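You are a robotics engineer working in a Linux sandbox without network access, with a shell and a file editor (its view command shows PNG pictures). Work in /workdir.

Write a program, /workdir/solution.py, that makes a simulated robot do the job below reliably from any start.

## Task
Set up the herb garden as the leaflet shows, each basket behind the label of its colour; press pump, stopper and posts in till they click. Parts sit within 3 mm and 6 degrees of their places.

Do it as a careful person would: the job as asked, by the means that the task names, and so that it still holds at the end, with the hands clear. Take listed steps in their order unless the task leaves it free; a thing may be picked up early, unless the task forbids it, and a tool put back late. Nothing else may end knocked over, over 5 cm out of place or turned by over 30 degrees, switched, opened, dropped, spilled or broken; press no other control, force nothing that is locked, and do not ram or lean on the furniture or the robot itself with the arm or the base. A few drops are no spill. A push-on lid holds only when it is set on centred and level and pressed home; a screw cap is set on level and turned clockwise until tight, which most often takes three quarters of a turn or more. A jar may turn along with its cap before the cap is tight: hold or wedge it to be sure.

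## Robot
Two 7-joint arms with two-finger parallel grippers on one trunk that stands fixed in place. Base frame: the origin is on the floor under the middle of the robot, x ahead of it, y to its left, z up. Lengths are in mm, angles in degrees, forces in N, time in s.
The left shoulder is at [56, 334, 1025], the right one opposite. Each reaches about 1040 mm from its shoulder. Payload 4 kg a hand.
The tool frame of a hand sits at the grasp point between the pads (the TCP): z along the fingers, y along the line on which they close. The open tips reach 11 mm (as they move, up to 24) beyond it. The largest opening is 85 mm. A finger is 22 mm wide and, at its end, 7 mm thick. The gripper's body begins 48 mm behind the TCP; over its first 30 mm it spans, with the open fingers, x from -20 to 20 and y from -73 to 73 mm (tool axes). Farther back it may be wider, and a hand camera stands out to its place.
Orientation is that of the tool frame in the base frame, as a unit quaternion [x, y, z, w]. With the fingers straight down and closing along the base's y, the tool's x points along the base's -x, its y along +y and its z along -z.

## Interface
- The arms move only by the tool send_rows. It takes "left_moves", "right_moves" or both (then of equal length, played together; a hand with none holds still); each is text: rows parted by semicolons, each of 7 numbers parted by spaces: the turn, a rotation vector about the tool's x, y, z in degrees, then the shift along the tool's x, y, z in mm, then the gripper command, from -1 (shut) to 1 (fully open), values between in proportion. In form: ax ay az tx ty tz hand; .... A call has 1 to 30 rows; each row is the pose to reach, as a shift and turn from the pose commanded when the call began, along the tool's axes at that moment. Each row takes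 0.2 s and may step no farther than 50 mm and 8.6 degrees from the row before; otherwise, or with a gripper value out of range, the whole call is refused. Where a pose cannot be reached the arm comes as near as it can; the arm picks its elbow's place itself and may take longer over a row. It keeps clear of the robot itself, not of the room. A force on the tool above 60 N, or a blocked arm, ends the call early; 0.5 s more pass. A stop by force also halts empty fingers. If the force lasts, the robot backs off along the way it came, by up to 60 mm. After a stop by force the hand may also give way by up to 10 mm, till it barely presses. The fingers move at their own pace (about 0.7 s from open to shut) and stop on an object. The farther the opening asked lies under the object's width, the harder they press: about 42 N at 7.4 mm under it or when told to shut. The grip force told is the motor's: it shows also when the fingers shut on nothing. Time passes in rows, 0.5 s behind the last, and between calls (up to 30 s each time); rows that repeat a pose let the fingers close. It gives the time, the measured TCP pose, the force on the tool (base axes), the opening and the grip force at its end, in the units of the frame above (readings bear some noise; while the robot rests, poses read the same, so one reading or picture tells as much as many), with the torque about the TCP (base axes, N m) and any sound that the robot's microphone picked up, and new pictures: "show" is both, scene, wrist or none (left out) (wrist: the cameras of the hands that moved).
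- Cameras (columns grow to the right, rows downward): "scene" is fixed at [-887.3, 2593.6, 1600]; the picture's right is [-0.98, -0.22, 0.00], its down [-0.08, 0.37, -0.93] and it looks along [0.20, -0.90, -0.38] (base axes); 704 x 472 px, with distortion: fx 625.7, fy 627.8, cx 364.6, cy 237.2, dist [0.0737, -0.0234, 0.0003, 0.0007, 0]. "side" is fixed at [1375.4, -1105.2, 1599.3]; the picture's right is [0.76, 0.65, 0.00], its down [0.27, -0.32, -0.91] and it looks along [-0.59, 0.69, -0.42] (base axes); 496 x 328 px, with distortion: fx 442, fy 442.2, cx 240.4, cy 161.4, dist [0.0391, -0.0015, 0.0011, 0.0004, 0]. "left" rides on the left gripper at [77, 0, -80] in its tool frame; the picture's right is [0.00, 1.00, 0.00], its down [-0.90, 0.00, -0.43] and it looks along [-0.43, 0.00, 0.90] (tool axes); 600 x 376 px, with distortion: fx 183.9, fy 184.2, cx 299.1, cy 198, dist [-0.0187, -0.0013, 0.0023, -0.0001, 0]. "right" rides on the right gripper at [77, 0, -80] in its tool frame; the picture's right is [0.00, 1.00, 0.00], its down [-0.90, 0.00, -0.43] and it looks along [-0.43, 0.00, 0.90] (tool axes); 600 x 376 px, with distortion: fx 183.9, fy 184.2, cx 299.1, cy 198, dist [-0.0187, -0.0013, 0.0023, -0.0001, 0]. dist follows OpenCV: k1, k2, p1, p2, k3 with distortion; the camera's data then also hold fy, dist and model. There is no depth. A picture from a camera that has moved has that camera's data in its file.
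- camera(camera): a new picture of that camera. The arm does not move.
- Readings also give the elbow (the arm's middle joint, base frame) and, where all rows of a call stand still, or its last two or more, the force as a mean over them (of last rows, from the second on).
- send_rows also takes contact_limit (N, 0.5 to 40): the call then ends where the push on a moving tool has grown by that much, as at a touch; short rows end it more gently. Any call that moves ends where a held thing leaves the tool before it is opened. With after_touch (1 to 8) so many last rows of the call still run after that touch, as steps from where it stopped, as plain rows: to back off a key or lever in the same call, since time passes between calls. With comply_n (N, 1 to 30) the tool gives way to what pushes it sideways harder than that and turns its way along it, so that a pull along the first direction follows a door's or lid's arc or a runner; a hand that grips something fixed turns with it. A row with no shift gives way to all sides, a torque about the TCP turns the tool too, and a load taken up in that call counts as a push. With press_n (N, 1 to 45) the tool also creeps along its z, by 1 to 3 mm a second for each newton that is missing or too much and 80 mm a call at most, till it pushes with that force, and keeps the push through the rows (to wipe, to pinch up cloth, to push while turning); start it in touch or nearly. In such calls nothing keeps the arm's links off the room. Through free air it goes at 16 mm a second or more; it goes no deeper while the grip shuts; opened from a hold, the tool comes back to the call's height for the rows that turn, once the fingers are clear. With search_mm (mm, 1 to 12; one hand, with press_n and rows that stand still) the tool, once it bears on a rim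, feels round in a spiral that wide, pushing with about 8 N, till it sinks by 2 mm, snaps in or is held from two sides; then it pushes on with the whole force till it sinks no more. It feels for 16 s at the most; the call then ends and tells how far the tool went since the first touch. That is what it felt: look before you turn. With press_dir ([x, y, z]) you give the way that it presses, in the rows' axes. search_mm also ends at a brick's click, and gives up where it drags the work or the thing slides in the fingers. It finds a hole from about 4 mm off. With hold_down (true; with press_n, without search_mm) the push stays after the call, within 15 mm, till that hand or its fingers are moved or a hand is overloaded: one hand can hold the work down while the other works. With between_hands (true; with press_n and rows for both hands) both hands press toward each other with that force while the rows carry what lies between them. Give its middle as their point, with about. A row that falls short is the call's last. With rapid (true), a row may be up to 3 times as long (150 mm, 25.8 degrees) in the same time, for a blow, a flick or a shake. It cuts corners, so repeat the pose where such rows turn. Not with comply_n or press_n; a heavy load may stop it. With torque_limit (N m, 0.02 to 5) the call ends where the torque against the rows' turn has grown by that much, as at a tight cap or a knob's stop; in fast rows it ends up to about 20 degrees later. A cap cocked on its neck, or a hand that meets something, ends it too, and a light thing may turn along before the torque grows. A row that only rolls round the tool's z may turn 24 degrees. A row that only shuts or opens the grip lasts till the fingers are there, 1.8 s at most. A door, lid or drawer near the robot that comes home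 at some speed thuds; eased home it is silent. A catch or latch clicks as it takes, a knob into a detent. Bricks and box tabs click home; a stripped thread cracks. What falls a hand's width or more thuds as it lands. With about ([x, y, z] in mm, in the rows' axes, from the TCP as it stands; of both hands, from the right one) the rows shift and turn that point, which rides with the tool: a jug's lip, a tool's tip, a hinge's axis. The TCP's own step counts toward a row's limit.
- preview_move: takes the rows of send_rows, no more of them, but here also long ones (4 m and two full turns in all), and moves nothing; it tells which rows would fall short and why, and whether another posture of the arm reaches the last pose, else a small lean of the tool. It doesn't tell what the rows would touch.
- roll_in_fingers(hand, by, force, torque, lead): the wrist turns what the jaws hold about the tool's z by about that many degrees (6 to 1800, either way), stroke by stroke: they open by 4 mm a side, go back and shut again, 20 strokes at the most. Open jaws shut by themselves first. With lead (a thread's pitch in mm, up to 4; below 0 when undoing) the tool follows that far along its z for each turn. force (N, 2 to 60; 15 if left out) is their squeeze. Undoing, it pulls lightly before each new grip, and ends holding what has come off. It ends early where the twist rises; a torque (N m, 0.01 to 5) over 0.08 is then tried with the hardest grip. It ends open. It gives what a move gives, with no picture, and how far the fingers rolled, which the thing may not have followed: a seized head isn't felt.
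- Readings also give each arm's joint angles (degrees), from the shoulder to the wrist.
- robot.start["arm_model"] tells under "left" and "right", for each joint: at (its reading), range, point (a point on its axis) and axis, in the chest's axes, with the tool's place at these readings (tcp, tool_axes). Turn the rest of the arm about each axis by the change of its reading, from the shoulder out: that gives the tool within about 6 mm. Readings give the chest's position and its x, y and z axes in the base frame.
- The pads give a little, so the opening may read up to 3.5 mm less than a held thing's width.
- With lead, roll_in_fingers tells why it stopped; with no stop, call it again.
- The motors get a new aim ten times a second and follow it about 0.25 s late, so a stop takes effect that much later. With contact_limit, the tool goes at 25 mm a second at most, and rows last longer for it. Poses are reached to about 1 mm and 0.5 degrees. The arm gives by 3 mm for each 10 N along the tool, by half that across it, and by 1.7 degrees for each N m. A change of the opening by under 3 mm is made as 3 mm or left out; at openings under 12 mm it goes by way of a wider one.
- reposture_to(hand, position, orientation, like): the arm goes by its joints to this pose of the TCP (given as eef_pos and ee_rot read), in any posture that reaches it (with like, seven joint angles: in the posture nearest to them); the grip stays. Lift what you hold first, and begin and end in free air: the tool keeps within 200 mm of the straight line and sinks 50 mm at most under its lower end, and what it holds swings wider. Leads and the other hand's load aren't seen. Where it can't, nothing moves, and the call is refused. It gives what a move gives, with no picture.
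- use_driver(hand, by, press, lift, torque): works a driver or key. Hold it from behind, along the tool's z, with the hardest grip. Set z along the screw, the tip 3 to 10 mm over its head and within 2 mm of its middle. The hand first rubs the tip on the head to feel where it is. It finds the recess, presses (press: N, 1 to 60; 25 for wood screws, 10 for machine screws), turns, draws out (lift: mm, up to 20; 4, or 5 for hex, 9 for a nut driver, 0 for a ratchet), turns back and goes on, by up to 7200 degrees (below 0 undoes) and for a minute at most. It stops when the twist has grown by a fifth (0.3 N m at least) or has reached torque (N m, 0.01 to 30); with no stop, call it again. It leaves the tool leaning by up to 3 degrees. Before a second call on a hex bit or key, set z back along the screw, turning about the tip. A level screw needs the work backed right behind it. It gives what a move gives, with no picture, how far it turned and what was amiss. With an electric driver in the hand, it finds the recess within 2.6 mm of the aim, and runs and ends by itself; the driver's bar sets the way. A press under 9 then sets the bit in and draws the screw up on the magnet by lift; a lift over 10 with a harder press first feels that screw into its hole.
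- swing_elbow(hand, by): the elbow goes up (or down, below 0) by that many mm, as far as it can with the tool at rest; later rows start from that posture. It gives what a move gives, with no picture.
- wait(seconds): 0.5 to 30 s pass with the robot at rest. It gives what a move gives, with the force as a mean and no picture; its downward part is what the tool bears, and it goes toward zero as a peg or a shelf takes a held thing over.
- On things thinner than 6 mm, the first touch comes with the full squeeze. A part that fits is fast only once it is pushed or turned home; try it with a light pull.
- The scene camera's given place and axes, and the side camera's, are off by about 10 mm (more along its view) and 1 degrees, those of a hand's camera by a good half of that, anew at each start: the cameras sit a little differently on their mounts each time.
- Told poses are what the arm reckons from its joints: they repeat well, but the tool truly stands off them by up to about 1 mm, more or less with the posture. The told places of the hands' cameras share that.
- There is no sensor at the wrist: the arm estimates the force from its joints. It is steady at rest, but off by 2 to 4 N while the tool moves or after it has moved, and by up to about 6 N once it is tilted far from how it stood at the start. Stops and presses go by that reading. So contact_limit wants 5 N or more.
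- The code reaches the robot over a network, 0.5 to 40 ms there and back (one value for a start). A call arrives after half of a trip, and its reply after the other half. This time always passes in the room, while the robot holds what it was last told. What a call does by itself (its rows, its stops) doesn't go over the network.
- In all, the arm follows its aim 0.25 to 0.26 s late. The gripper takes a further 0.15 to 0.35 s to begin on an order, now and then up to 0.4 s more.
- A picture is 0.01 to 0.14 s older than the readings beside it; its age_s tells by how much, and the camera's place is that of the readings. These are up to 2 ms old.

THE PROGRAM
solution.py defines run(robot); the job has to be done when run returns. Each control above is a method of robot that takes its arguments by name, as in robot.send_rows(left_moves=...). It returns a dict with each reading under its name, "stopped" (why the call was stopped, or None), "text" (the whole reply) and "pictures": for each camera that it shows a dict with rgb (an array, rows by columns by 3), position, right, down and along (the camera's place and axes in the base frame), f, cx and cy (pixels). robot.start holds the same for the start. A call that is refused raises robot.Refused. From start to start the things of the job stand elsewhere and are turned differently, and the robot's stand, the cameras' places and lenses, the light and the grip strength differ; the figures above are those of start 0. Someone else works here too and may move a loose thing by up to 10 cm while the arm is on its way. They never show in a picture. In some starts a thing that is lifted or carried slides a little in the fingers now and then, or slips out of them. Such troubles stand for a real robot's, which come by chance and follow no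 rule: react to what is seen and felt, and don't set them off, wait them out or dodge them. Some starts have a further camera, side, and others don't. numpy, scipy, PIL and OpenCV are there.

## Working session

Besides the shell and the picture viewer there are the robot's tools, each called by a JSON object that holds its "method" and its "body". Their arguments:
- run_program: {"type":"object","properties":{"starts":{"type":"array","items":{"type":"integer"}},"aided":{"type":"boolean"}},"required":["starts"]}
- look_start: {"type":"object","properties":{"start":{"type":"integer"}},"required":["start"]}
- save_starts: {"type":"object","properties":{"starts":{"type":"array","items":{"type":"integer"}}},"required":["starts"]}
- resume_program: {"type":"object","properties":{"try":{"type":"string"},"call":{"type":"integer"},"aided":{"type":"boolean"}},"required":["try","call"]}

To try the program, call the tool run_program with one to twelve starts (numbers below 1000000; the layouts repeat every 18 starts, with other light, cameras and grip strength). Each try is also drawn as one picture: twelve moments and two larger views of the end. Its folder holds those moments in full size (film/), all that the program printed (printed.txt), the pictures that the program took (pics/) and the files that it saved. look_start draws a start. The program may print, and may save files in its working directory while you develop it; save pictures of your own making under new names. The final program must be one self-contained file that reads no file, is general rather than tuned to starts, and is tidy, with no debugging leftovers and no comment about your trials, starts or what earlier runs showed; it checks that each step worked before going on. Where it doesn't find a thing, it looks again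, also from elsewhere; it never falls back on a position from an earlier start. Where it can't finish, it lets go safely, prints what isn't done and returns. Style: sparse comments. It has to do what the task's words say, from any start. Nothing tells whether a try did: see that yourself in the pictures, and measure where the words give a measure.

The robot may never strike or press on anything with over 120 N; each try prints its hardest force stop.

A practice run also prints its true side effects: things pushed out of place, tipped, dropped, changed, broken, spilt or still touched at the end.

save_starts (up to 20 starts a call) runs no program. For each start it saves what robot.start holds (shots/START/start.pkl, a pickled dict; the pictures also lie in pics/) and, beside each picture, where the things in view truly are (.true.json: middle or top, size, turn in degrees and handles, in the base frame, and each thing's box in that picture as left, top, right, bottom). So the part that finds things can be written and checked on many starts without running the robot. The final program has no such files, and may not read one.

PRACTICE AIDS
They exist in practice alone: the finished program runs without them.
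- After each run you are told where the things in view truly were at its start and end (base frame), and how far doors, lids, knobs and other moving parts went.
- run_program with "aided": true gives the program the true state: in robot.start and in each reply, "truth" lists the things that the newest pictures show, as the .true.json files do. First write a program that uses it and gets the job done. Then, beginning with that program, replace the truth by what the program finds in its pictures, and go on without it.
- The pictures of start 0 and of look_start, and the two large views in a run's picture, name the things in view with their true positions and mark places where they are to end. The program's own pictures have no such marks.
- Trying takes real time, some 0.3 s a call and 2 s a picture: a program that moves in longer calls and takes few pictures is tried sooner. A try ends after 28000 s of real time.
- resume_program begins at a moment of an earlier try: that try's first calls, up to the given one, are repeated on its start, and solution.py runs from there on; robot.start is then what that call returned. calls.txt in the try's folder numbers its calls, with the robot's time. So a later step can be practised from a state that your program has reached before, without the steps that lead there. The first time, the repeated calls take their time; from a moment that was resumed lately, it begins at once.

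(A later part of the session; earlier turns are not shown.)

```bash
cd /workdir/dev; cat src/60_plan.py src/70_arm.py
```

```text
# ---------------------------------------------------------------- choosing grasps and ways

SHOULDERS = {"left": vec(56, 334, 1025), "right": vec(56, -334, 1025)}
UPPER_ARM, FOREARM, HAND_LENGTH, REACH = 421, 314, 310, 728
BACK_LINE = 845
LEAST_PLAY = 9
# Where a part may be held: the line of closing, a point between the pads, the width there and a cost.
HOLDS = {
    "pump": [(axis, (0, 0, z), width, z / 2 - 8) for axis, width in ((Y, 40), (X, 25.4)) for z in (16, 19.5)],
    "deck": [(side * Y, (30, 0, 23), 50, 0) for side in (1, -1)] + [(side * X, (30, 0, 23), 10, 0) for side in (1, -1)],
    "stopper": [(Y, (0, 0, 18), 14, 0), (Y, (0, 0, 7.5), 28, 8)],
    "basket": [(Y, (0, 0, 46), 36.8, 0), (Y, (0, 0, 37.5), 45, 8)],
    "plug": [(Y, (0, 0, 42), 23.5, 0), (Y, (0, 0, 30), 23, 3)],
    "dome": [(Y, (0, 0, 17), 44.6, 0)],
    "post": [(Y, (0, 0, 104), 15, 0), (Y, (0, 0, 75), 15, 2)],
    "bar": [(X, (0, y, z), 44, abs(y) / 8 + z - 10) for y, z in ((0, 10), (0, 13), (-25, 10), (25, 10))]
    + [(Z, (x, 0, 8), 16, 3) for x in (-12, 12)],
}
# How far the pads' tips reach past that point, and how far their middle lies beside it.
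BITES = [(11, 0), (7.5, 0), (4.5, 0)] + [(a, side * b) for a, b in ((7, 4), (5, 5), (3.3, 6.5)) for side in (1, -1)]
# These parts bear being gripped anyhow, to get them out of a tight spot.
STURDY = ("pump", "stopper")
# The plug is let go this far over its seat, where the fingers are still clear of the basket.
DROP = {"plug": 9}

# The turns about its x and y at which a part can be let go. From a slant of 30 degrees, dome and stopper fall upright.
RESTING_TILTS = {
    "pump": [(0, 0), (0, 90), (90, 0)],
    "deck": [(0, 0)],
    "stopper": [(0, 0), (0, 30), (0, 117)],
    "basket": [(0, 0), (0, 73)],
    "plug": [(0, 0), (0, 85.6)],
    "dome": [(0, 0), (0, 30)],
    "post": [(0, 90)],
    "bar": [(0, 0), (0, 90), (0, -90)],
}

Leg = collections.namedtuple("Leg", "cost hand width pick target last rough")


@functools.cache
def grasps(kind):
    """The tool poses in a part's frame at which it can be held, with their widths and costs."""
    shape, found = SHAPES[kind], []
    pad = vec(*itertools.product(np.linspace(-12.2, 12.2, 13), [60], np.linspace(-37, 1.2, 19)))
    for (axis, point, nominal, cost), pitch, (past, beside) in itertools.product(HOLDS[kind], range(0, 360, 10), BITES):
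        z = turn(axis * pitch) @ (X if axis[2] else Z)
        R = np.column_stack([np.cross(axis, z), axis, z])
        tips = point + R @ (beside, 0, past)
        width = 2 * (60 - Shape(shape.solids).hits(to_world(pose(tips, R), pad), -axis)[0].min())
        G = pose(tips - z * tip_reach(nominal), R)
        if abs(width - nominal) < 1.5:
            hand = np.vstack([hand_points(round(nominal) + play)[PAD_POINTS:] for play in (0, LEAST_PLAY)])
            if (shape.distance(to_world(G, hand[:, :3])) > hand[:, 3]).all():
                found.append((G, width, cost + 10 / past + 6 / (11 - abs(beside))))
    return tuple(np.array(column) for column in zip(*found))


def rough_grasps(part):
    """Grasps from above that suit no faces of the part, but take it as it lies."""
    P, found = to_world(part.T, part.shape.skin) - part.centre, []
    for yaw, sideways, forward in itertools.product(range(-90, 90, 15), range(-30, 31, 10), range(0, 31, 6)):
        R = turn(sideways * X) @ turn(-forward * Y) @ orientation(yaw, 0)
        across = P @ R[:, 1]
        width = np.ptp(across)
        for beside, past in itertools.product((-9, -4.5, 0, 4.5, 9), (6, 0)):
            tcp = part.centre + R @ (beside, across.min() + width / 2, past - tip_reach(width))
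            found.append((inverse(part.T) @ pose(tcp, R), width, width / 4 + (beside / 4) ** 2 - past / 2))
    return tuple(np.array(column) for column in zip(*found))


def gaps(tools, points, obstacles, back=BACK_LINE):
    """For each tool pose, the room left to the table, to the things at its back and to each obstacle."""
    if len(tools) * len(points) > 200000:
        return np.hstack([gaps(some, points, obstacles, back) for some in np.array_split(tools, 2)])
    tools, points = np.float32(tools), np.float32(points)
    P, size = points[:, :3] @ tools[:, :3, :3].transpose(0, 2, 1) + tools[:, None, :3, 3], points[:, 3]
    low = P[..., 2] - size
    behind = back + 0.5 * np.maximum(P[..., 2] - BOARD_Z - 30, 0) - P[..., 0] - size
    rooms = [low.min(1) - TABLE_Z, behind.min(1)]
    for part in obstacles:
        corners = to_world(part.T, part.shape.hull)
        n, m = np.nonzero(low < corners[:, 2].max() + 25)
        Q, margin = P[n, m], size[m, None] + 25
        near = ((Q > corners.min(0) - margin) & (Q < corners.max(0) + margin)).all(1)
        rooms.append(np.full(len(tools), 25.0))
        np.minimum.at(rooms[-1], n[near], part.distance(Q[near]) - size[m[near]])
    return np.minimum(rooms, 25)


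def wrist_of(hand, tools):
    return tools[..., :3, 3] - HAND_LENGTH * tools[..., :3, 2] - SHOULDERS[hand]


def twist_of(hand, tools):
    """The turn of the tool about its z, from where the camera is on the side away from the shoulder; and that heading."""
    wrist = wrist_of(hand, tools)
    heading = np.degrees(np.arctan2(wrist[..., 1], wrist[..., 0]))
    twist = np.degrees(np.arctan2(tools[..., 1, 0] + tools[..., 0, 1], tools[..., 0, 0] - tools[..., 1, 1]))
    return (twist - heading + 180) % 360 - 180, heading


def strain(hand, tools, lift, slack=0):
    """A cost for the arm's posture at each tool pose; infinite out of its reach."""
    wrist, z = wrist_of(hand, tools), tools[..., :3, 2]
    span = norm(wrist)
    reach = np.maximum(span, norm(wrist + lift * Z))
    along = (UPPER_ARM ** 2 - FOREARM ** 2 + span ** 2) / (2 * span)
    up = unit(Z - unit(wrist) * unit(wrist)[..., 2:])
    elbow = unit(wrist) * along[..., None] + up * np.sqrt(np.maximum(UPPER_ARM ** 2 - along ** 2, 0))[..., None]
    tilt, twist = angle(z, -Z), np.abs(twist_of(hand, tools)[0])
    cost = (np.maximum(reach - 670, 0) / 35) ** 2 + (np.maximum(450 - span, 0) / 50) ** 2 + (tilt / 50) ** 2 + (twist / 80) ** 2
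    able = (reach < REACH + 6 * slack) & (span > 300) & (wrist[..., 0] > 180) & (tilt < 103 + slack) & (twist < 166 + slack)
    return np.where(able & (angle(wrist - elbow, z) < 108) & (np.abs(tools[..., 2, 1]) < 0.6), cost, np.inf)


def stances(kind, T, G, widths, obstacles, hands=HANDS, slack=0):
    """For each hand and grasp of a part at T, the least cost over the part's symmetries, and that tool pose."""
    tools = T @ symmetries(kind)[None] @ G[:, None]
    costs = np.array([strain(hand, tools, 35 if kind == "bar" else 60, slack) for hand in hands])
    costs += 3 * np.maximum(-tools[..., 2, 0], 0)
    back = max(BACK_LINE, to_world(T, SHAPES[kind].hull)[:, 0].max() + 25)
    obstacles = [part for part in obstacles if norm(part.centre - T[:3, 3]) < part.shape.radius + 330]
    for width in np.unique(np.round(widths)):
        hand = np.vstack([hand_points(width)[:PAD_POINTS], hand_points(width + LEAST_PLAY)])
        for points in (hand[::9], hand):
            g, s = np.nonzero(np.isfinite(costs).any(0) & (np.round(widths) == width)[:, None])
            rooms = gaps(tools[g, s], points, obstacles, back)
            crowding = (5 / (np.maximum(rooms, 0) + 1.5) - 5 / 26.5).sum(0) * (points is hand)
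            costs[:, g, s] += np.where(rooms.min(0) < -slack, np.inf, crowding)
    return costs.min(2), tools[np.arange(len(G)), costs.argmin(2)]


def resting_places(part, obstacles, as_it_lies=False):
    """Free poses on the board in which the part can be set down to be taken anew."""
    board = next(other for other in obstacles if other.kind == "board")
    spots = to_world(board.T, vec(*itertools.product(range(-90, 31, 15), range(-330, 331, 15), [12])))
    room = np.min([other.distance(spots + 20 * Z) for other in obstacles if other is not board], axis=0)
    room = np.minimum(room, np.min([s.distance(to_local(board.T, spots)) for s in board.shape.solids[1:]], axis=0))
    worth = np.minimum(room, 110) - 0.08 * np.abs(spots[:, 1]) - 0.3 * np.abs(spots[:, 0] - 630)
    best = worth.argmax()
    second = np.argmax(worth - 999 * (norm(spots - spots[best]) < 150))
    here = np.clip(to_local(board.T, part.centre), (-100, -380, 12), (70, 380, 12))
    spots = (spots[best], spots[second], to_world(board.T, here))[:2 + (part.shape.radius > 100)]
    tilts = [part.T[:3, :3]] if as_it_lies else [turn((*tilt, 0)) for tilt in RESTING_TILTS[part.kind]]
    places = []
    for spot, tilt in itertools.product(spots, tilts):
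        for yaw in range(0, 360, 30)[:12 if tilt[2, 2] < 1 or part.kind == "deck" else 1 if part.kind in ROUND else 6]:
            R = turn(yaw * Z) @ tilt
            places.append(pose(spot - R @ part.shape.centre, R))
            places[-1][2, 3] = spot[2] - (part.shape.hull @ R[2]).min()
    if part.kind == "dome":
        # Upside down on a plug, it is high enough for the hand to turn it over.
        places += [other.T @ pose((other.shape.size + part.shape.size) * Z, turn(180 * X))
                   for other in obstacles if other.kind == "plug" and other.placed]
    rooms = gaps(np.array([shifted(T, 7 * Z) for T in places]), np.pad(part.shape.skin, ((0, 0), (0, 1))), obstacles).min(0)
    return [T for T, room in zip(places, rooms) if room > 6]


def route(part, goal, obstacles, shun=(), handicaps=(0, 0), direct=False, rough=False):
    """The first leg of the cheapest way to bring a part to its goal (None: out of the way), by resting places if need be."""
    G, widths, quality = rough_grasps(part) if rough else grasps(part.kind)
    first, tools = stances(part.kind, part.T, G, widths, obstacles)
    for i, name in enumerate(HANDS):
        first[i] += handicaps[i]
        for T in (T for shunned, T in shun if shunned == name):
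            first[i] += 5 * (np.abs(tools[i] - T) / (0.3, 0.3, 0.3, 25) < 1).all((1, 2))
    if np.isinf(first.min()):
        return None
    if goal is None:
        best = np.argsort(first.min(0) + quality)[:60]
        G, widths, quality, first, tools = G[best], widths[best], quality[best], first[:, best], tools[:, best]
    poses = [part.T] if goal is None else [part.T, shifted(goal, (DROP.get(part.kind, 0) - 3 * (part.kind in CLICKING)) * Z)]
    costs = [first] + [stances(part.kind, T, G, widths, obstacles)[0] for T in poses[1:]]
    if goal is None or (first + costs[1] + quality).min() > 26:
        if direct:
            return None
        for T in resting_places(part, obstacles, rough):
            poses.append(T)
            costs.append(stances(part.kind, T, G, widths, obstacles)[0])
    costs = np.array(costs)
    legs = (costs[:, None] + costs[None] + quality).reshape(len(poses), len(poses), -1) + 6
    remaining = np.full(len(poses), np.inf)
    remaining[slice(1, None) if goal is None else 1] = 0
    for _ in range(3):
        remaining[1:] = np.minimum(remaining, (legs.min(2) + remaining).min(1))[1:]
    total = legs[0] + remaining[:, None]
    if not np.isfinite(total.min()):
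        return None
    place, hand, grasp = np.unravel_index(total.argmin(), costs.shape)
    return Leg(total.min(), HANDS[hand], widths[grasp], tools[hand, grasp], poses[place], goal is not None and place == 1, rough)


def between(hand, stops, step=35, turn_step=6.5):
    """Tool poses along the stops, such that the wrist never winds through its rear."""
    marks = vec(*[np.r_[T[:3, 3], rotvec_of(swing(-Z, T[:3, 2])), sum(twist_of(hand, T))] for T in stops])
    poses = []
    for a, b in zip(marks, marks[1:]):
        count = int(max(norm(b[:3] - a[:3]) / step, (norm(b[3:6] - a[3:6]) + abs(b[6] - a[6])) / turn_step)) + 1
        poses += [pose(c[:3], turn(c[3:6]) @ orientation(c[6], 0)) for c in np.linspace(a, b, count + 1)[1:]]
    return poses


def way(hand, start, end, points, obstacles):
    """Stops from start to end: straight up, across at the least safe height, straight down."""
    def raised(T, height):
        wrist = wrist_of(hand, T)
        most = np.sqrt(max((REACH + 2) ** 2 - norm(wrist[:2]) ** 2, 0)) - wrist[2]
        return shifted(T, max(min(height - T[2, 3], most), 0) * Z)

    options = []
    for height in [0, *np.arange(min(start[2, 3], end[2, 3]) + 20, 1100, 20)]:
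        first, last = raised(start, height), raised(end, height)
        line = between(hand, [first, last], 10, 3)
        for back in (0, 70, 140)[:3 if len(line) > 8 else 1]:
            middle = [raised(shifted(line[len(line) * k // 4], -back * X), height) for k in (1, 3)] if height else []
            stops = [start, first, *middle, last, end]
            length = sum(norm(b[:3, 3] - a[:3, 3]) for a, b in zip(stops, stops[1:]))
            options.append((length + back, stops))
    best = None
    for length, stops in sorted(options, key=lambda option: option[0]):
        if best and length > best[0]:
            break
        tools = np.array(between(hand, stops[1:-1], 12, 4))
        room = gaps(tools, points, obstacles, max(BACK_LINE, start[0, 3], end[0, 3]) + 45).min()
        cost = length + 60 * max(18 - room, 0) + 60 * max(norm(wrist_of(hand, tools)).max() - REACH - 4, 0)
        if best is None or cost < best[0]:
            best = cost, room, stops
    return best[2] if best[1] > 2 else None


def vantages(hand, part, obstacles, count):
    """Tool poses from which the camera sees the part from close by and from different sides."""
    wrist = part.centre - SHOULDERS[hand]
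    heading = np.degrees(np.arctan2(wrist[1], wrist[0]))
    tools = []
    for tilt, bearing, aside, height in itertools.product((20, 35, 50), range(0, 360, 30), (50, 100, 150), (180, 230, 290)):
        R = orientation(heading, tilt)
        tools.append(pose(part.centre + turn(bearing * Z) @ (aside, 0, height) - R @ CAMERA_MOUNT[:3, 3], R))
    tools = np.array(tools)
    eyes = (tools @ CAMERA_MOUNT)[:, :3, 3]
    sight = np.einsum("nij,ni->nj", (tools @ CAMERA_MOUNT)[:, :3, :3], part.centre - eyes)
    right, down = sight[:, :2].T / sight[:, 2]
    cost = 0.4 * strain(hand, tools, 0) + norm(sight) / 60 + 8 * np.maximum(down, 0) + 4 * np.maximum(np.abs(right) - 0.7, 0)
    cost += 6 * np.maximum(-down - 0.6, 0) + 99 * (gaps(tools, hand_points(FULL_OPENING), [part, *obstacles]).min(0) < 20)
    P = to_world(part.T, part.shape.skin[::len(part.shape.skin) // 30 + 1])
    hidden = np.any([other.hides(eyes[:, None], P[None] + 2 * Z, 0) for other in obstacles], axis=0)
    cost += 8 * hidden.mean(1)
    chosen = []
    for _ in range(count):
        chosen.append(cost.argmin())
        cost = cost + 0.25 * np.maximum(55 - angle(eyes - part.centre, eyes[chosen[-1]] - part.centre), 0)
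    return tools[chosen]


# ---------------------------------------------------------------- moving an arm

SETTLING_ROWS = 3


class Setback(Exception):
    """A step has gone wrong."""


class OutOfReach(Setback):
    """There is no way to a pose."""


class Slipped(Setback):
    """The held part has left the fingers."""


class Arm:
    def __init__(self, robot, name):
        self.robot, self.name, self.reply = robot, name, robot.start
        self.side = np.sign(SHOULDERS[name][1])
        self.offset, self.mount, self.gain, self.unloaded = np.zeros(3), np.zeros(6), np.ones(3), np.zeros(3)
        self.command, self.aim, self.clicked, self.blind = self.pose, FULL_OPENING, False, False
        self.rest = pose((450, 550 * self.side, 1050), orientation(0, 15))

    def read(self, key):
        return np.asarray(self.reply[f"{self.name}_{key}"], float)

    @property
    def pose(self):
        return pose(self.read("eef_pos") + self.offset, Rotation.from_quat(self.read("ee_rot")).as_matrix())

    @property
    def opening(self):
        return float(self.read("gripper_width"))

    @property
    def empty(self):
        return self.read("grip_force") < 0.4 or self.opening < 3

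    @property
    def load(self):
        return self.read("wrist_force") - self.unloaded

    def note(self, reply):
        self.reply = reply
        for sound in re.findall("snap|pop", str(reply.get("heard"))):
            self.clicked = sound == "snap"
        return reply["stopped"]

    def rows(self, poses):
        rows, rotvec = [], np.zeros(3)
        for step in inverse(self.command) @ np.array(poses):
            short = rotvec_of(step[:3, :3])
            rotvec = min(short, short - 360 * unit(short), key=lambda r: norm(r - rotvec))
            rows.append(" ".join(f"{v:.4f}" for v in (*rotvec, *step[:3, 3], 2 * self.aim / FULL_OPENING - 1)))
        return {f"{self.name}_moves": "; ".join(rows)}

    def send(self, poses, **options):
        """Plays the poses as one call; returns why it was stopped, if it was."""
        stopped = self.note(self.robot.send_rows(**self.rows(poses), **options))
        self.command = self.pose if stopped else poses[-1]
        if "left the tool" in str(stopped):
            raise Slipped("it has left the fingers")
        return stopped

    def path(self, stops, step=35):
        poses, start = [], self.command
        for stop in stops:
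            if np.abs(stop - start).max() > 0.002:
                poses += between(self.name, [start, stop], step)[:-1] + [stop]
            start = stop
        return poses

    def follow(self, stops, step=35):
        """Moves through free air, and keeps the reckoned command in line with the readings."""
        poses = self.path(stops, step)
        for i in range(0, len(poses), 24):
            some = poses[i:i + 24]
            stopped = self.send(some + some[-1:] * SETTLING_ROWS)
            if stopped:
                raise Setback(stopped)
            miss = inverse(self.command) @ self.pose
            shift, tilt = miss[:3, 3], rotvec_of(miss[:3, :3])
            share = 0.3 if norm(shift) < 2 and norm(tilt) < 0.5 else 1
            self.command = self.command @ pose(share * shift, turn(share * tilt))
            if norm(shift) > 12 or norm(tilt) > 2:
                raise Setback(f"the {self.name} arm fell short")

    def reach(self, T):
        """A short move that ends precisely."""
        for _ in range(3):
            self.follow([T], 15)
            if norm(self.pose[:3, 3] - T[:3, 3]) < 1.4 and norm(rotvec_of(T[:3, :3] @ self.pose[:3, :3].T)) < 0.5:
                break

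    def able(self, stops):
        poses = self.path(stops)
        poses = poses[::-(len(poses) // 30 + 1)][::-1]
        return not poses or "fall short" not in self.robot.preview_move(**self.rows(poses))["text"]

    def unwind(self, T, *elbows):
        """Goes to T by the joints, with the elbow swung out by the first of these angles that can be had."""
        twist, heading = twist_of(self.name, T)
        for elbow in elbows:
            like = vec(-self.side * heading - 0.45 * elbow, 30, -elbow, 90, elbow, 55, np.clip(-self.side * twist - elbow / 2, -150, 150))
            try:
                self.reply = self.robot.reposture_to(hand=self.name, position=(T[:3, 3] - self.offset).tolist(), like=like.tolist(),
                                                     orientation=Rotation.from_matrix(T[:3, :3]).as_quat().tolist())
            except self.robot.Refused:
                continue
            self.command = self.pose
            if self.reply["stopped"]:
                raise Setback(self.reply["stopped"])
            return

    def face_away(self):
        """Rolls the tool, the way that unwinds the wrist, till its camera is on the far side."""
        model = self.robot.start["arm_model"][self.name]
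        winding = self.read("joint angles")[6] * np.sign(np.dot(model["axis"][6], model["tool_axes"][2]))
        x, y, _ = self.command[0, :3]
        roll = min(np.degrees(np.arctan2(y, x)) + vec(-360, 0, 360), key=lambda roll: abs(winding + roll))
        self.send([self.command @ pose(R=turn(roll * share * Z)) for share in np.linspace(0, 1, 13)[1:]])

    def grip(self, opening):
        self.aim = float(np.clip(opening, 0, FULL_OPENING))
        with contextlib.suppress(Slipped):
            self.send([self.command])
        self.note(self.robot.wait(seconds=0.5))

    def pinch(self, width):
        """Grips a soft thing by trial, no closer than it takes to feel it."""
        for under in np.arange(1, 4, 0.35):
            self.grip(width - under)
            if self.read("grip_force") > 1:
                return
            self.grip(width + 4)

    def feel_down(self, T):
        """Goes down to T till the tool meets something; returns the height that is left."""
        self.unloaded = self.read("wrist_force")
        for _ in range(4):
            height = self.pose[2, 3]
            if not self.send(between(self.name, [self.command, T], 5), contact_limit=7):
                break
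            self.command = shifted(T, (self.pose[2, 3] - T[2, 3]) * Z)
            if height - self.pose[2, 3] < 1:
                break
        return self.pose[2, 3] - T[2, 3]

    def press(self, depths):
        """Bends the arm's spring step by step, so that the tool presses straight down; True after a click."""
        lean, before = np.zeros(3), 1
        for depth in depths:
            if self.clicked or self.load[2] > 50:
                break
            bend = self.command[:3, 3] - self.pose[:3, 3]
            if self.load[2] > 7:
                lean = np.clip((bend + 0.2 * self.load) / max(before, 8), -0.45, 0.45) * (1, 1, 0)
            self.send(self.path([shifted(self.command, depth * (lean - Z) - bend)], 3), contact_limit=40)
            before = depth
        self.ease()
        return self.clicked

    def ease(self):
        """Lets the arm's spring go back, straight, so that the tool no longer presses."""
        if norm(self.command[:3, 3] - self.pose[:3, 3]) > 1.5:
            self.send(self.path([pose(self.pose[:3, 3], self.command[:3, :3])], 5))

    def view(self):
        view = View(self.robot.camera(camera=self.name)["pictures"][self.name], self.name, self.opening)
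        view.mount(self.mount)
        view.gain, view.blind, view.offset = self.gain, self.blind, view.tool[:3, 3] - self.read("eef_pos")
        return view

    def calibrate(self, views):
        """Learns from some first pictures how the camera sits and what colours it shows."""
        self.offset, self.blind = np.median([view.offset for view in views], axis=0), washed_out(views)
        self.mount, self.gain = mount_error(views), board_gain(views)
        for view in views:
            view.mount(self.mount)
            view.gain = self.gain
```

```bash
cd /workdir/dev; cat src/40_view.py src/45_calibrate.py src/50_fit.py src/55_find.py
```

```text
# ---------------------------------------------------------------- pictures

BOARD_RGB = vec(220, 200, 158)


def above(value, limit, soft):
    return np.clip(0.5 + (value - limit) / (2 * soft), 0, 1)


# By log lightness, log red / green and log blue / green, in a picture balanced on the board.
COLOUR_RULES = {
    "green": lambda l, r, b: above(-r, 0.15, 0.12) * above(-b, 0.3, 0.15),
    "purple": lambda l, r, b: above(r, 0.18, 0.1) * above(b, 0.2, 0.15),
    "blue": lambda l, r, b: above(-r, 0.16, 0.1) * above(b, 0.12, 0.1),
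    "yellow": lambda l, r, b: above(-b, 0.7, 0.15) * above(r, -0.05, 0.1),
    "gold": lambda l, r, b: above(-b, 0.77, 0.14) * above(r, 0.15, 0.1),
    "brown": lambda l, r, b: above(-l, -4.7, 0.2) * above(r, 0.22, 0.08) * above(2 * r + b, 0.22, 0.1) * above(-b, 0.05, 0.1),
    "black": lambda l, r, b: above(-l, -4.75, 0.25) * above(-np.abs(r), -0.24 - 0.15 * (l < 3.6), 0.08) * above(b, -0.45, 0.15),
    "grey": lambda l, r, b: above(-l, -5.1, 0.15) * above(-np.abs(r), -0.15, 0.07) * above(-np.abs(b), -0.2, 0.08),
    "white": lambda l, r, b: above(l, 4.85, 0.2) * above(b + 0.3 * np.maximum(5.3 - l, 0), -0.12, 0.06) * above(-np.abs(r), -0.2, 0.08),
    "clear": lambda l, r, b: above(l, 4.85, 0.2) * above(-np.abs(b - 0.04), -0.2, 0.06) * above(-np.abs(r + 0.075), -0.13, 0.04),
}


def sample(image, pixels):
    """Bilinear values of an image at pixels of any shape (..., 2)."""
    count = pixels.size // 2
    flat = np.zeros((count // 512 + 1, 512, 2), np.float32)
    flat.reshape(-1, 2)[:count] = pixels.reshape(-1, 2)
    values = cv2.remap(image, flat, None, cv2.INTER_LINEAR, borderMode=cv2.BORDER_REPLICATE)
    return values.reshape(-1, *image.shape[2:])[:count].reshape(pixels.shape[:-1] + image.shape[2:])


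class View:
    """One picture of a hand's camera."""

    def __init__(self, picture, hand, opening):
        self.hand, self.opening = hand, opening
        self.rgb = np.asarray(picture["rgb"])[..., :3]
        self.focal = vec(picture["f"], picture.get("fy", picture["f"]))
        self.middle = vec(picture["cx"], picture["cy"])
        self.lens = np.resize(np.asarray(picture.get("dist", [0]), float), 5)
        axes = np.column_stack([picture["right"], picture["down"], picture["along"]])
        self.camera = pose(picture["position"], Rotation.from_matrix(axes).as_matrix())
        self.tool = self.camera @ inverse(CAMERA_MOUNT)
        self.smooth = cv2.GaussianBlur(self.rgb.astype(np.float32), (0, 0), 0.6)
        self.links = finger_links(opening)
        self.gain, self.blind, self.masks, self.likenesses = np.ones(3), False, {}, {}

    def mount(self, error):
        """Sets the camera off its nominal mount by a shift and a turn along the tool's axes."""
        self.camera = self.tool @ pose(CAMERA_MOUNT[:3, 3] + error[:3], turn(error[3:6]) @ CAMERA_MOUNT[:3, :3])

    @property
    def eye(self):
        return self.camera[:3, 3]

    def project(self, P):
        q = to_local(self.camera, P)
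        depth = np.maximum(q[..., 2], 1e-3)
        a, b = np.clip(q[..., 0] / depth, -2.6, 2.6), np.clip(q[..., 1] / depth, -2, 2)
        k1, k2, p1, p2, _ = self.lens
        r = a * a + b * b
        k = 1 + k1 * r + k2 * r * r
        flat = np.stack([a * k + 2 * p1 * a * b + p2 * (r + 2 * a * a),
                         b * k + p1 * (r + 2 * b * b) + 2 * p2 * a * b], -1)
        return flat * self.focal + self.middle

    def directions(self, pixels):
        """Rays through pixels, in the camera's axes."""
        K = vec([self.focal[0], 0, self.middle[0]], [0, self.focal[1], self.middle[1]], Z)
        flat = cv2.undistortPoints(np.vstack([pixels, (0, 0)]).astype(float)[:, None], K, self.lens)[:-1, 0]
        return np.column_stack([flat, np.ones(len(flat))])

    def framed(self, pixels, border=2):
        return ((pixels >= border) & (pixels <= vec(*self.rgb.shape[1::-1]) - 1 - border)).all(-1)

    def behind_fingers(self, P, grow=1.0):
        eye = to_local(self.tool, self.eye)
        way = to_local(self.tool, P) - eye
        hidden = np.zeros(P.shape[:-1], bool)
        for frame, box in self.links:
            t0, t1 = box.span(to_local(frame, eye), way @ frame[:3, :3], grow)
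            hidden |= (t0 < t1) & (t0 < 1) & (t1 > 0)
        return hidden

    def sees(self, P, others=()):
        seen = self.framed(self.project(P)) & (not self.blind)
        if seen.any():
            Q = P[seen]
            hidden = self.behind_fingers(Q)
            way = unit(Q - self.eye)
            for part in others:
                near = norm(np.cross(way, part.centre - self.eye)) < part.shape.radius + 3
                if near.any():
                    hidden[near] |= part.hides(self.eye, Q[near])
            seen[seen] = ~hidden
        return seen

    def outline(self, T, solids):
        """The mask of the pixels that these solids cover."""
        mask = np.zeros(self.rgb.shape[:2], np.uint8)
        for solid in solids:
            corners = to_world(T, solid.hull())
            points = corners[:, None] + np.linspace(0, 1, 5)[:, None, None, None] * (corners - corners[:, None])
            points = points[to_local(self.camera, points)[..., 2] > 5]
            if len(points) > 2:
                cv2.fillConvexPoly(mask, cv2.convexHull(np.round(self.project(points)).astype(np.int32)), 1)
        return cv2.dilate(mask, np.ones((3, 3))) > 0

    def fingers(self):
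        return np.any([self.outline(self.tool @ frame, [box]) for frame, box in self.links], axis=0)

    def ranges(self, part):
        """The flat indices of the pixels that show a part, and its distance in each."""
        key = part.kind, part.T.tobytes()
        if key not in self.masks:
            solids = part.shape.solids[part.kind == "board":]
            rows, columns = np.nonzero(self.outline(part.T, solids))
            rays = unit(self.directions(np.column_stack([columns, rows]))) @ self.camera[:3, :3].T
            far = Shape(solids, part.shape.holes).hits(to_local(part.T, self.eye), rays @ part.T[:3, :3], 1.5)[0]
            self.masks[key] = (rows * self.rgb.shape[1] + columns)[np.isfinite(far)], far[np.isfinite(far)]
        return self.masks[key]

    @staticmethod
    def features(rgb):
        q = np.log(rgb + 10)
        return q.mean(-1), q[..., 0] - q[..., 1], q[..., 2] - q[..., 1]

    def balanced(self):
        """The picture in the usual light. A clipped colour that may be the board's is taken for that."""
        rgb = self.smooth * np.float32(self.gain)
        level = rgb[..., 2:] / np.float32(BOARD_RGB[2])
        clipped = (self.smooth > 250) & (self.smooth[..., 2:] < 246) & (level < 1.25)
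        return np.maximum(rgb, clipped * level * np.float32(BOARD_RGB))

    def likeness(self, colour):
        """For each pixel, from 0 to 1, how well it matches the colour."""
        if colour not in COLOUR_RULES:
            return np.ones((1, 1), np.float32)
        if colour not in self.likenesses:
            self.likenesses = dict(list(self.likenesses.items())[-1:])
            self.likenesses[colour] = np.float32(COLOUR_RULES[colour](*self.features(self.balanced())))
        return self.likenesses[colour]


def board_colours(views):
    P = vec(*itertools.product(range(540, 800, 13), range(-290, 300, 20), [BOARD_Z]))
    return np.vstack([sample(view.smooth, view.project(P[view.sees(P)])) for view in views])


def washed_out(views):
    return np.mean(board_colours(views).min(1) > 245) > 0.6


def board_gain(views):
    """The factors that give the board its usual colour in these pictures."""
    rgb = board_colours(views)
    _, red, blue = View.features(rgb)
    rgb = rgb[(np.abs(red - 0.12) < 0.2) & (np.abs(blue + 0.3) < 0.24)]
    unclipped = rgb[rgb.max(1) < 248]
    if len(unclipped) < 50:
        return np.ones(3)
    lit, unclipped = (some[some[:, 2] >= np.percentile(some[:, 2], 25)] for some in (rgb, unclipped))
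    return BOARD_RGB / np.median(unclipped / unclipped[:, 2:], axis=0) / np.median(lit[:, 2])


# ---------------------------------------------------------------- finding how a camera sits on its mount

# Outline of an open finger in the tool's frame, from point to point with the finger on the right.
FINGER_OUTLINE = vec([(9.87, -49.34, 8.3), (9.87, -43.83, 8.08)],
                     [(7.9, -42.6, 10.5), (-6.9, -42.6, 10.5)],
                     [(-11.04, -42.6, 4), (-11.04, -42.6, -24)],
                     [(6.53, -56.22, -33), (6.53, -56.07, -15.1)],
                     [(11.32, -71.47, -62.4), (11.32, -73.26, -48.5)],
                     [(6.56, -70.02, -34.5), (6.56, -63.69, -32.3)],
                     [(9.55, -12.56, -48.62), (9.55, -6.51, -48.77)])


def matched_rays(views):
    """For each pair of pictures, the rays of the spots that show in both."""
    sift = cv2.SIFT_create(contrastThreshold=0.015, enable_precise_upscale=True)
    spots = []
    for view in views:
        mask = 1 - cv2.dilate(view.outline(view.tool, [Box(22, 85, -85, 20)]).astype(np.uint8), np.ones((15, 15)))
        keys, looks = sift.detectAndCompute(cv2.cvtColor(view.rgb, cv2.COLOR_RGB2GRAY), mask)
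        small = [key.size < 12 for key in keys]
        if sum(small) > 8:
            spots.append((view, view.directions([key.pt for key in keys])[small], unit(np.sqrt(looks[small]))))
    pairs = []
    for (a, rays_a, looks_a), (b, rays_b, looks_b) in itertools.combinations(spots, 2):
        gap = 1 - looks_a @ looks_b.T
        best, (first, second) = gap.argmin(1), np.sort(gap)[:, :2].T
        sure = (first < 0.64 * second) & (gap.argmin(0)[best] == np.arange(len(best)))
        pairs.append((a, b, rays_a[sure], rays_b[best[sure]]))
    return pairs


def finger_spots(view, image, reach):
    """Points of the fingers' outline, the pixels where the image shows them, and the normals there."""
    lines = np.vstack([FINGER_OUTLINE, FINGER_OUTLINE[:, ::-1] * (1, -1, 1)])
    P = to_world(view.tool, lines[:, :1] + spread(0, 1, 0.125)[:, None] * (lines[:, 1:] - lines[:, :1]))
    pixel = view.project(P)
    normal = unit(np.gradient(pixel, axis=1))[..., ::-1] * (1, -1)
    offsets = np.arange(-reach - 3, reach + 3.1, 0.125)
    across = sample(image, pixel[:, :, None] + offsets[:, None] * normal[:, :, None])
    rise = 8 * ndimage.gaussian_filter1d(across, 5, order=1)[..., 24:-24]
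    found = (rise.max(-1) > 5) & view.framed(pixel)
    return P[found], (pixel + offsets[24:-24][rise.argmax(-1), None] * normal)[found], normal[found]


def mount_error(views):
    """The shift and turn of the camera that make the room agree between its pictures and put the fingers right."""
    pairs = matched_rays(views)
    red = np.mean([view.smooth[..., 0] for view in views], axis=0)

    def misfit(error, fingers):
        for view in views:
            view.mount(error)
        misses = [error / (40, 40, 40, 3, 3, 3, 1)]
        for a, b, rays_a, rays_b in pairs:
            Ra, Rb = a.camera[:3, :3], b.camera[:3, :3]
            line_b = np.cross(b.eye - a.eye, rays_a @ Ra.T) @ Rb
            line_a = np.cross(b.eye - a.eye, rays_b @ Rb.T) @ Ra
            misses.append(a.focal[0] * (line_b * rays_b).sum(1) / np.hypot(norm(line_a[:, :2]), norm(line_b[:, :2])))
        if fingers:
            P, pixel, normal = fingers
            misses.append(((views[0].project(P) - pixel) * normal).sum(1) + error[6])
        return np.concatenate(misses)

    error = np.zeros(7)
    for scale, reach in ((3, 0), (1, 0), (0.3, 0), (1, 6), (0.3, 2)):
        views[0].mount(error)
        fingers = reach and finger_spots(views[0], red, reach)
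        error = least_squares(misfit, error, loss="cauchy", f_scale=scale, args=(fingers,), xtol=1e-4).x
    return error[:6]


# ---------------------------------------------------------------- fitting a part to pictures

def own_edges(shape, eye, step):
    """The edges seen from eye: points, tangents, the outside's side (+1, -1 or 0) and the solid."""
    lines = [s.edges(eye, step) for s in shape.solids + shape.holes + shape.marks]
    P, tangent = np.vstack([p for p, _ in lines]), np.vstack([t for _, t in lines])
    way = P - eye
    seen = (shape.hits(eye, way, -0.3)[0] > 1) & (np.abs(angle(way, tangent) - 90) < 78)
    P, tangent, way = P[seen], tangent[seen], way[seen]
    across = unit(np.cross(way, tangent))
    (t_left, left), (t_right, right) = (shape.hits(eye, way + 0.5 * side * across) for side in (1, -1))
    side = np.isinf(t_left).astype(int) - np.isinf(t_right)
    seen, solid = np.isfinite(np.minimum(t_left, t_right)), np.where(t_left < t_right, left, right)
    flat = norm(across[:, :2]) if isinstance(shape.solids[0], Cone) else np.abs(across[:, :2]).sum(1)
    P -= ((solid == 0) * side * shape.rounding * (flat + np.abs(across[:, 2]) - 1))[:, None] * across
    return P[seen], tangent[seen], side[seen], solid[seen]


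class Edges:
    """The expected edges of a part and its riders in some pictures, and the steps of colour found across them."""

    def __init__(self, part, views, others, reach):
        offsets = np.arange(-reach - 2, reach + 2.1, 0.5)
        group = [part] + [rider.at(part.T @ rider.on_base) for rider in part.riders]
        others = [other for other in [*others, *group] if other not in part.riders]
        rows = [self.in_view(member, part.centre, view, [other for other in others if other is not member], offsets)
                for member in group for view in views]
        self.slope, self.offset, self.strength, outer, colour = (np.concatenate(column) for column in zip(*rows))
        share = np.bincount(colour, minlength=1) / max(len(colour), 1)
        self.weight = np.where(outer, 1, 0.4) * np.clip(0.3 / share[colour], 1, 4)

    @staticmethod
    def in_view(part, pivot, view, others, offsets):
        shape, T = part.shape, part.T
        step = max(2.2 * norm(part.centre - view.eye) / view.focal[0], shape.radius / 30)
        P, tangent, side, solid = own_edges(shape, to_local(T, view.eye), step)
        P, tangent = to_world(T, P), tangent @ T[:3, :3].T
        keep = view.sees(P, others) & ((side != 0) | (part.kind != "dome"))
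        P, tangent, side, solid = P[keep], tangent[keep], side[keep], solid[keep]
        pixel = view.project(P)
        jacobian = np.stack([view.project(P + 0.1 * axis) - pixel for axis in (X, Y, Z)], -1) / 0.1
        along = unit(np.einsum("nij,nj->ni", jacobian, tangent))
        normal = along[:, ::-1] * [-1, 1] * np.where(side == 0, 1, side)[:, None]
        line = pixel[:, None] + offsets[:, None] * normal[:, None]
        rgb = sum(sample(view.smooth, line + k * along[:, None]) for k in (-0.8, 0, 0.8)) / 3
        change = norm(rgb[:, 4:-2] - rgb[:, 2:-4])
        before, peak, after = change[:, :-2], change[:, 1:-1], change[:, 2:]
        is_peak = (peak > before) & (peak >= after)
        offset = offsets[4:-4] + 0.25 * (before - after) / np.minimum(before - 2 * peak + after, -1e-6) * is_peak
        match = np.zeros(line.shape[:2])
        for i, colour in enumerate(part.colours):
            match[solid == i] = sample(view.likeness(colour), line[solid == i])
        inner, outer = match[:, :-8], match[:, 8:]
        gate = np.where(side[:, None] == 0, np.maximum(inner, outer), inner)
        faint = 2 + 0.04 * (rgb * (rgb < 250))[:, 4:-4].mean(-1)
        strength = is_peak * peak ** 2 / (peak ** 2 + faint ** 2) * (0.15 + 0.85 * gate)
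        strength *= np.sqrt(peak / np.maximum(peak.max(1, keepdims=True, initial=0), 1e-6))
        push = np.einsum("ni,nij->nj", normal, jacobian)
        slope = np.hstack([push, np.radians(np.cross(P - pivot, push))])
        colour, unclipped = np.array([part.colours.index(c) for c in part.colours])[solid], (rgb[:, 2:-2] < 246).any((1, 2))
        return [column[unclipped] for column in (slope, offset, strength, side != 0, colour)]

    def agreement(self, move=np.zeros(6), width=0.7):
        miss = self.offset - (self.slope @ move)[:, None]
        return self.strength * np.exp(-0.5 * (miss / width) ** 2), miss


def moved(part, move):
    """The part's pose after a shift and a turn about its middle."""
    R = turn(move[3:])
    return pose(part.centre + move[:3] + R @ (part.T[:3, 3] - part.centre), R @ part.T[:3, :3])


def freedom(shift=(0, 0, 0), tilt=(0, 0, 0), R=np.eye(3)):
    """Columns: the shifts and turns along R's axes by which a pose is in doubt."""
    return np.kron(np.eye(2), R) * np.r_[shift, tilt]


def refine(part, views, others, doubt, widths=(2.5, 1.3, 0.7)):
    """The part, moved so that its edges lie on those in the pictures, and how well they do."""
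    total = np.zeros(doubt.shape[1])
    for width in widths:
        edges = Edges(part, views, others, int(2 * width + 2))
        slope, step = edges.slope @ doubt, np.zeros(len(total))
        for _ in range(6):
            weight, miss = edges.agreement(doubt @ step, width)
            weight /= (weight.sum(1, keepdims=True) + 0.15) * 3 * width ** 2
            stiffness = (slope.T * weight.sum(1)) @ slope + np.eye(len(step))
            step += np.linalg.solve(stiffness, slope.T @ (weight * miss).sum(1) - total - step)
        total += step
        part = part.at(moved(part, doubt @ step))
    best = edges.agreement(doubt @ step)[0].max(1, initial=0)
    part.count = len(best)
    part.score = np.average(np.r_[best, 0], weights=np.r_[edges.weight, 2])
    part.spread = np.sqrt(np.diag(doubt @ np.linalg.inv(stiffness) @ doubt.T))
    return part


# ---------------------------------------------------------------- finding a part

WORK_SPACE = vec((470, -640, TABLE_Z - 4), (920, 640, 876))
FOUND = 0.33
LOOK_ALIKE = [{"white", "clear"}, {"white", "grey"}, {"grey", "black"}, {"yellow", "gold"}]
# The ways that a part may rest, as turns about its own x and y.
ATTITUDES = {
    "tank": [(0, 0)],
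    "deck": [(0, 0), (0, 165)],
    "bar": [(0, 0), (0, 22), (0, 90), (0, 180)],
    "pump": [(0, 0), (0, 90), (90, 0), (149, 0)],
    "stopper": [(0, 0), (0, 60), (0, 120), (0, 180)],
    "basket": [(0, 0), (0, 30), (0, 75), (0, 180)],
    "plug": [(0, 0), (0, 25), (0, 86), (0, 180)],
    "dome": [(0, 0), (0, 25), (0, 90), (0, 180)],
    "post": [(0, 0), (0, 90)],
}


class Volume:
    """A box of space, cut into cells on which the pictures vote by colour."""

    CELL = 4.0

    def __init__(self, views, low, high):
        self.axes = [np.arange(a, b, self.CELL, dtype=np.float32) for a, b in zip(low, high)]
        self.views, self.low = views, vec(*low)
        self.pixels = np.zeros((len(views), *map(len, self.axes)), np.int32)
        for view, pixels in zip(views, self.pixels):
            for x, index in zip(self.axes[0], pixels):
                pixel = np.round(view.project(np.stack(np.broadcast_arrays(x, *np.ix_(*self.axes[1:])), -1)))
                index[:] = (pixel[..., 1] * view.rgb.shape[1] + pixel[..., 0]) * view.framed(pixel, 1)

    def votes(self, colour, known):
        """For each cell, the share of the pictures that show the colour there."""
        yes, count = np.zeros((2, *self.pixels.shape[1:]), np.float32)
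        for view, index in zip(self.views, self.pixels):
            free, masked = np.full(view.fingers.size, 9999, np.float32), np.zeros(view.fingers.size, bool)
            for part in known:
                pixels, distance = view.ranges(part)
                nearer = distance < free[pixels]
                free[pixels[nearer]] = distance[nearer]
                masked[pixels[nearer]] = any(c == colour or {c, colour} in LOOK_ALIKE for c in part.colours)
            free[masked | view.fingers.ravel()] = free[0] = 0
            seen = sum(np.ix_(*[(axis - np.float32(at)) ** 2 for axis, at in zip(self.axes, view.eye)])) < (free ** 2).take(index)
            yes += seen * view.likeness(colour).take(index)
            count += seen
        return yes / (count + 0.15 * len(self.views))

    def guesses(self, part, known, places):
        """Poses of the part that fit the votes: at the best few places, several ways to rest."""
        shape, votes = part.shape, self.votes(part.key_colour, known)
        stride = 2 if part.kind in ("tank", "deck", "bar") else 1
        coarse = votes[::stride, ::stride, ::stride]
        around = ndimage.uniform_filter(coarse, (25, 25, 1) if stride > 1 else (17, 17, 1))
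        best = np.argsort(around - coarse, axis=None)[:12000 if stride > 1 else 3000]
        cells = np.column_stack(np.unravel_index(best, coarse.shape)) * stride
        margin = int((2 * shape.radius + 10) / self.CELL)
        votes = np.pad((255 * votes).astype(np.uint8), margin, "edge")
        steps = np.array(votes.strides) // votes.itemsize
        start, anchors = ((cells + margin) @ steps)[:, None], self.low + cells * self.CELL
        starts, scores = [], []
        for tilt in ATTITUDES[part.kind]:
            inside, outside, anchor = template(part.kind, tilt)
            for yaw in yaws(part.kind, tilt):
                R = turn(yaw * Z) @ turn((*tilt, 0))
                within, without = (votes.take(start + np.round((P - anchor) @ R.T / self.CELL).astype(int) @ steps).mean(1)
                                   for P in (inside, outside))
                foot = anchors[:, 2] + ((shape.hull - anchor) @ R[2]).min()
                sunk = np.abs(foot - BOARD_Z) if part.kind == "tank" else TABLE_Z - foot
                scores.append(np.float32((within - without) / 255 - 0.02 * np.maximum(sunk - 3, 0)))
                starts.append((tilt, yaw, pose(-R @ anchor, R)))
        scores, found = np.array(scores), []
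        first, apart = scores.max(), 45 if part.kind in ("pump", "post") else 90
        for _ in range(places):
            top = scores.max()
            if top < max(0.5 * first, 0.04):
                break
            near = np.flatnonzero(norm(anchors - anchors[scores.max(0).argmax()]) < np.clip(shape.radius, 22, 40))
            taken = []
            for i in np.argsort(-scores[:, near].max(1)):
                tilt, yaw, T = starts[i]
                j = near[scores[i, near].argmax()]
                if scores[i, j] > 0.65 * top and all(t != tilt or abs((y - yaw + 180) % 360 - 180) >= apart for t, y in taken):
                    taken.append((tilt, yaw))
                    found.append(grounded(shape, shifted(T, anchors[j]), known))
            scores[:, near] = -1
        return found


def yaws(kind, tilt):
    if kind == "tank":
        return range(-40, 41, 4)
    if kind in ROUND and tilt[1] % 180 == 0:
        return [0]
    symmetric = kind in ("pump", "bar") and tilt[1] % 180 == tilt[0] == 0
    return range(0, 180 if symmetric else 360, {"deck": 6, "bar": 5, "post": 6}.get(kind, 15))


@functools.cache
def template(kind, tilt):
    """Points just inside and just outside the sides of the part's key colour, and a point well within."""
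    part = Part(kind, "green")
    body = Shape([s for s, c in zip(part.shape.solids, part.colours) if c == part.key_colour][:1 if kind == "deck" else 3])
    P = body.centre + (body.size + 14) * np.random.default_rng(0).uniform(-0.5, 0.5, (20000, 3))
    anchor = {"tank": vec(25, 118, 61), "deck": vec(8, 34, 9)}.get(kind, body.centre)
    if kind == "tank":
        P[:, 2] = anchor[2]
    distance = body.distance(P)
    normal = unit(np.stack([body.distance(P + 0.01 * axis) - distance for axis in (X, Y, Z)], -1))
    facing = normal @ turn((*tilt, 0)).T
    shell = (distance > 3) & (distance < 7) & (np.abs(facing[:, 2]) < 0.5)
    picks = np.concatenate([np.flatnonzero(shell & (facing @ side > 0.7))[:24] for side in (X, Y, -X, -Y)])
    return (P - (distance + 3)[:, None] * normal)[picks], P[picks], anchor


def grounded(shape, T, known):
    """The pose set down on the board or the table, if it is near that."""
    P = to_world(T, shape.skin)
    over = np.all([other.distance(P * (1, 1, 0) + (BOARD_Z - 6) * Z) < 0 for other in known if other.kind == "board"], axis=0)
    height = (P[:, 2] - np.where(over, BOARD_Z, TABLE_Z)).min()
    return shifted(T, -height * (abs(height) < 14) * Z)


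def support_gap(part, known):
    """How far the part floats over what could bear it; below 0 where it sinks in."""
    P = to_world(part.T, part.shape.skin)
    rooms = [P[:, 2].min() - TABLE_Z]
    for other in known:
        if norm(other.centre - part.centre) < other.shape.radius + part.shape.radius:
            Q = to_world(other.T, other.shape.skin)
            rooms += [other.shape.carved_distance(to_local(other.T, P)).min(), part.shape.carved_distance(to_local(part.T, Q)).min()]
    return min(rooms)


def merit(fit, known, slack=2.5):
    gap = 0 if fit.kind == "tank" else support_gap(fit, known)
    return (fit.score - 0.2 - 0.04 * max(gap - slack, 2 * (-gap - slack), 0)) * np.sqrt(fit.count)


def convincing(fit, known):
    return fit is not None and fit.score > FOUND and merit(fit, known) > 1.8


def outlet_seen(fit, views):
    """From 0 to 1, how well the pictures show a pump's outlet where the fit has it."""
    P = to_world(fit.T, np.outer((29, 32, 35), Z))
    return np.mean([sample(view.likeness("blue"), view.project(P)) for view in views]) if fit.kind == "pump" else 0


def levelled(fit, views, known):
    """The fit set flat on one of its faces, where the pictures bear that out."""
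    up = fit.T[2, :3]
    flat = np.round(up) * (Z if fit.kind in ROUND else 1)
    if flat.any() and angle(up, flat) < 12:
        start = fit.at(moved(fit, np.r_[0, 0, 0, rotvec_of(swing(fit.T[:3, :3] @ flat, Z))]))
        level = refine(start, views, known, freedom((3, 3, 3), (0, 0, 3)), (1.3, 0.7))
        if level.score > 0.93 * fit.score or fit.kind == "tank":
            return level
    return fit


def find(part, volume, known, places=3, guesses=()):
    """The pose of the part that suits the pictures best, as a fit; None if nothing has its colour."""
    def nearest(T):
        return sorted(volume.views, key=lambda view: norm(view.eye - T[:3, 3]))[:9]

    def rank(fit, slack):
        familiar = part.T is not None and misplacement(fit, part.T) < 5
        return merit(fit, known, slack) + 8 * outlet_seen(fit, nearest(fit.T)) + familiar

    doubt, stride = freedom((6, 6, 6), (10, 10, 10)), 1 + (len(volume.views) > 5)
    rough = [refine(part.at(T), nearest(T)[::stride], known, doubt, (4, 2.5, 1.5)) for T in [*guesses, *volume.guesses(part, known, places)]]
    rough.sort(key=lambda fit: -rank(fit, 4))
    distinct = [fit for i, fit in enumerate(rough) if all(misplacement(fit, other.T) > 3 for other in rough[:i])]
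    fits = [levelled(refine(fit, volume.views, known, doubt), volume.views, known) for fit in distinct[:4]]
    return max(fits, key=lambda fit: rank(fit, 2.5), default=None)
```

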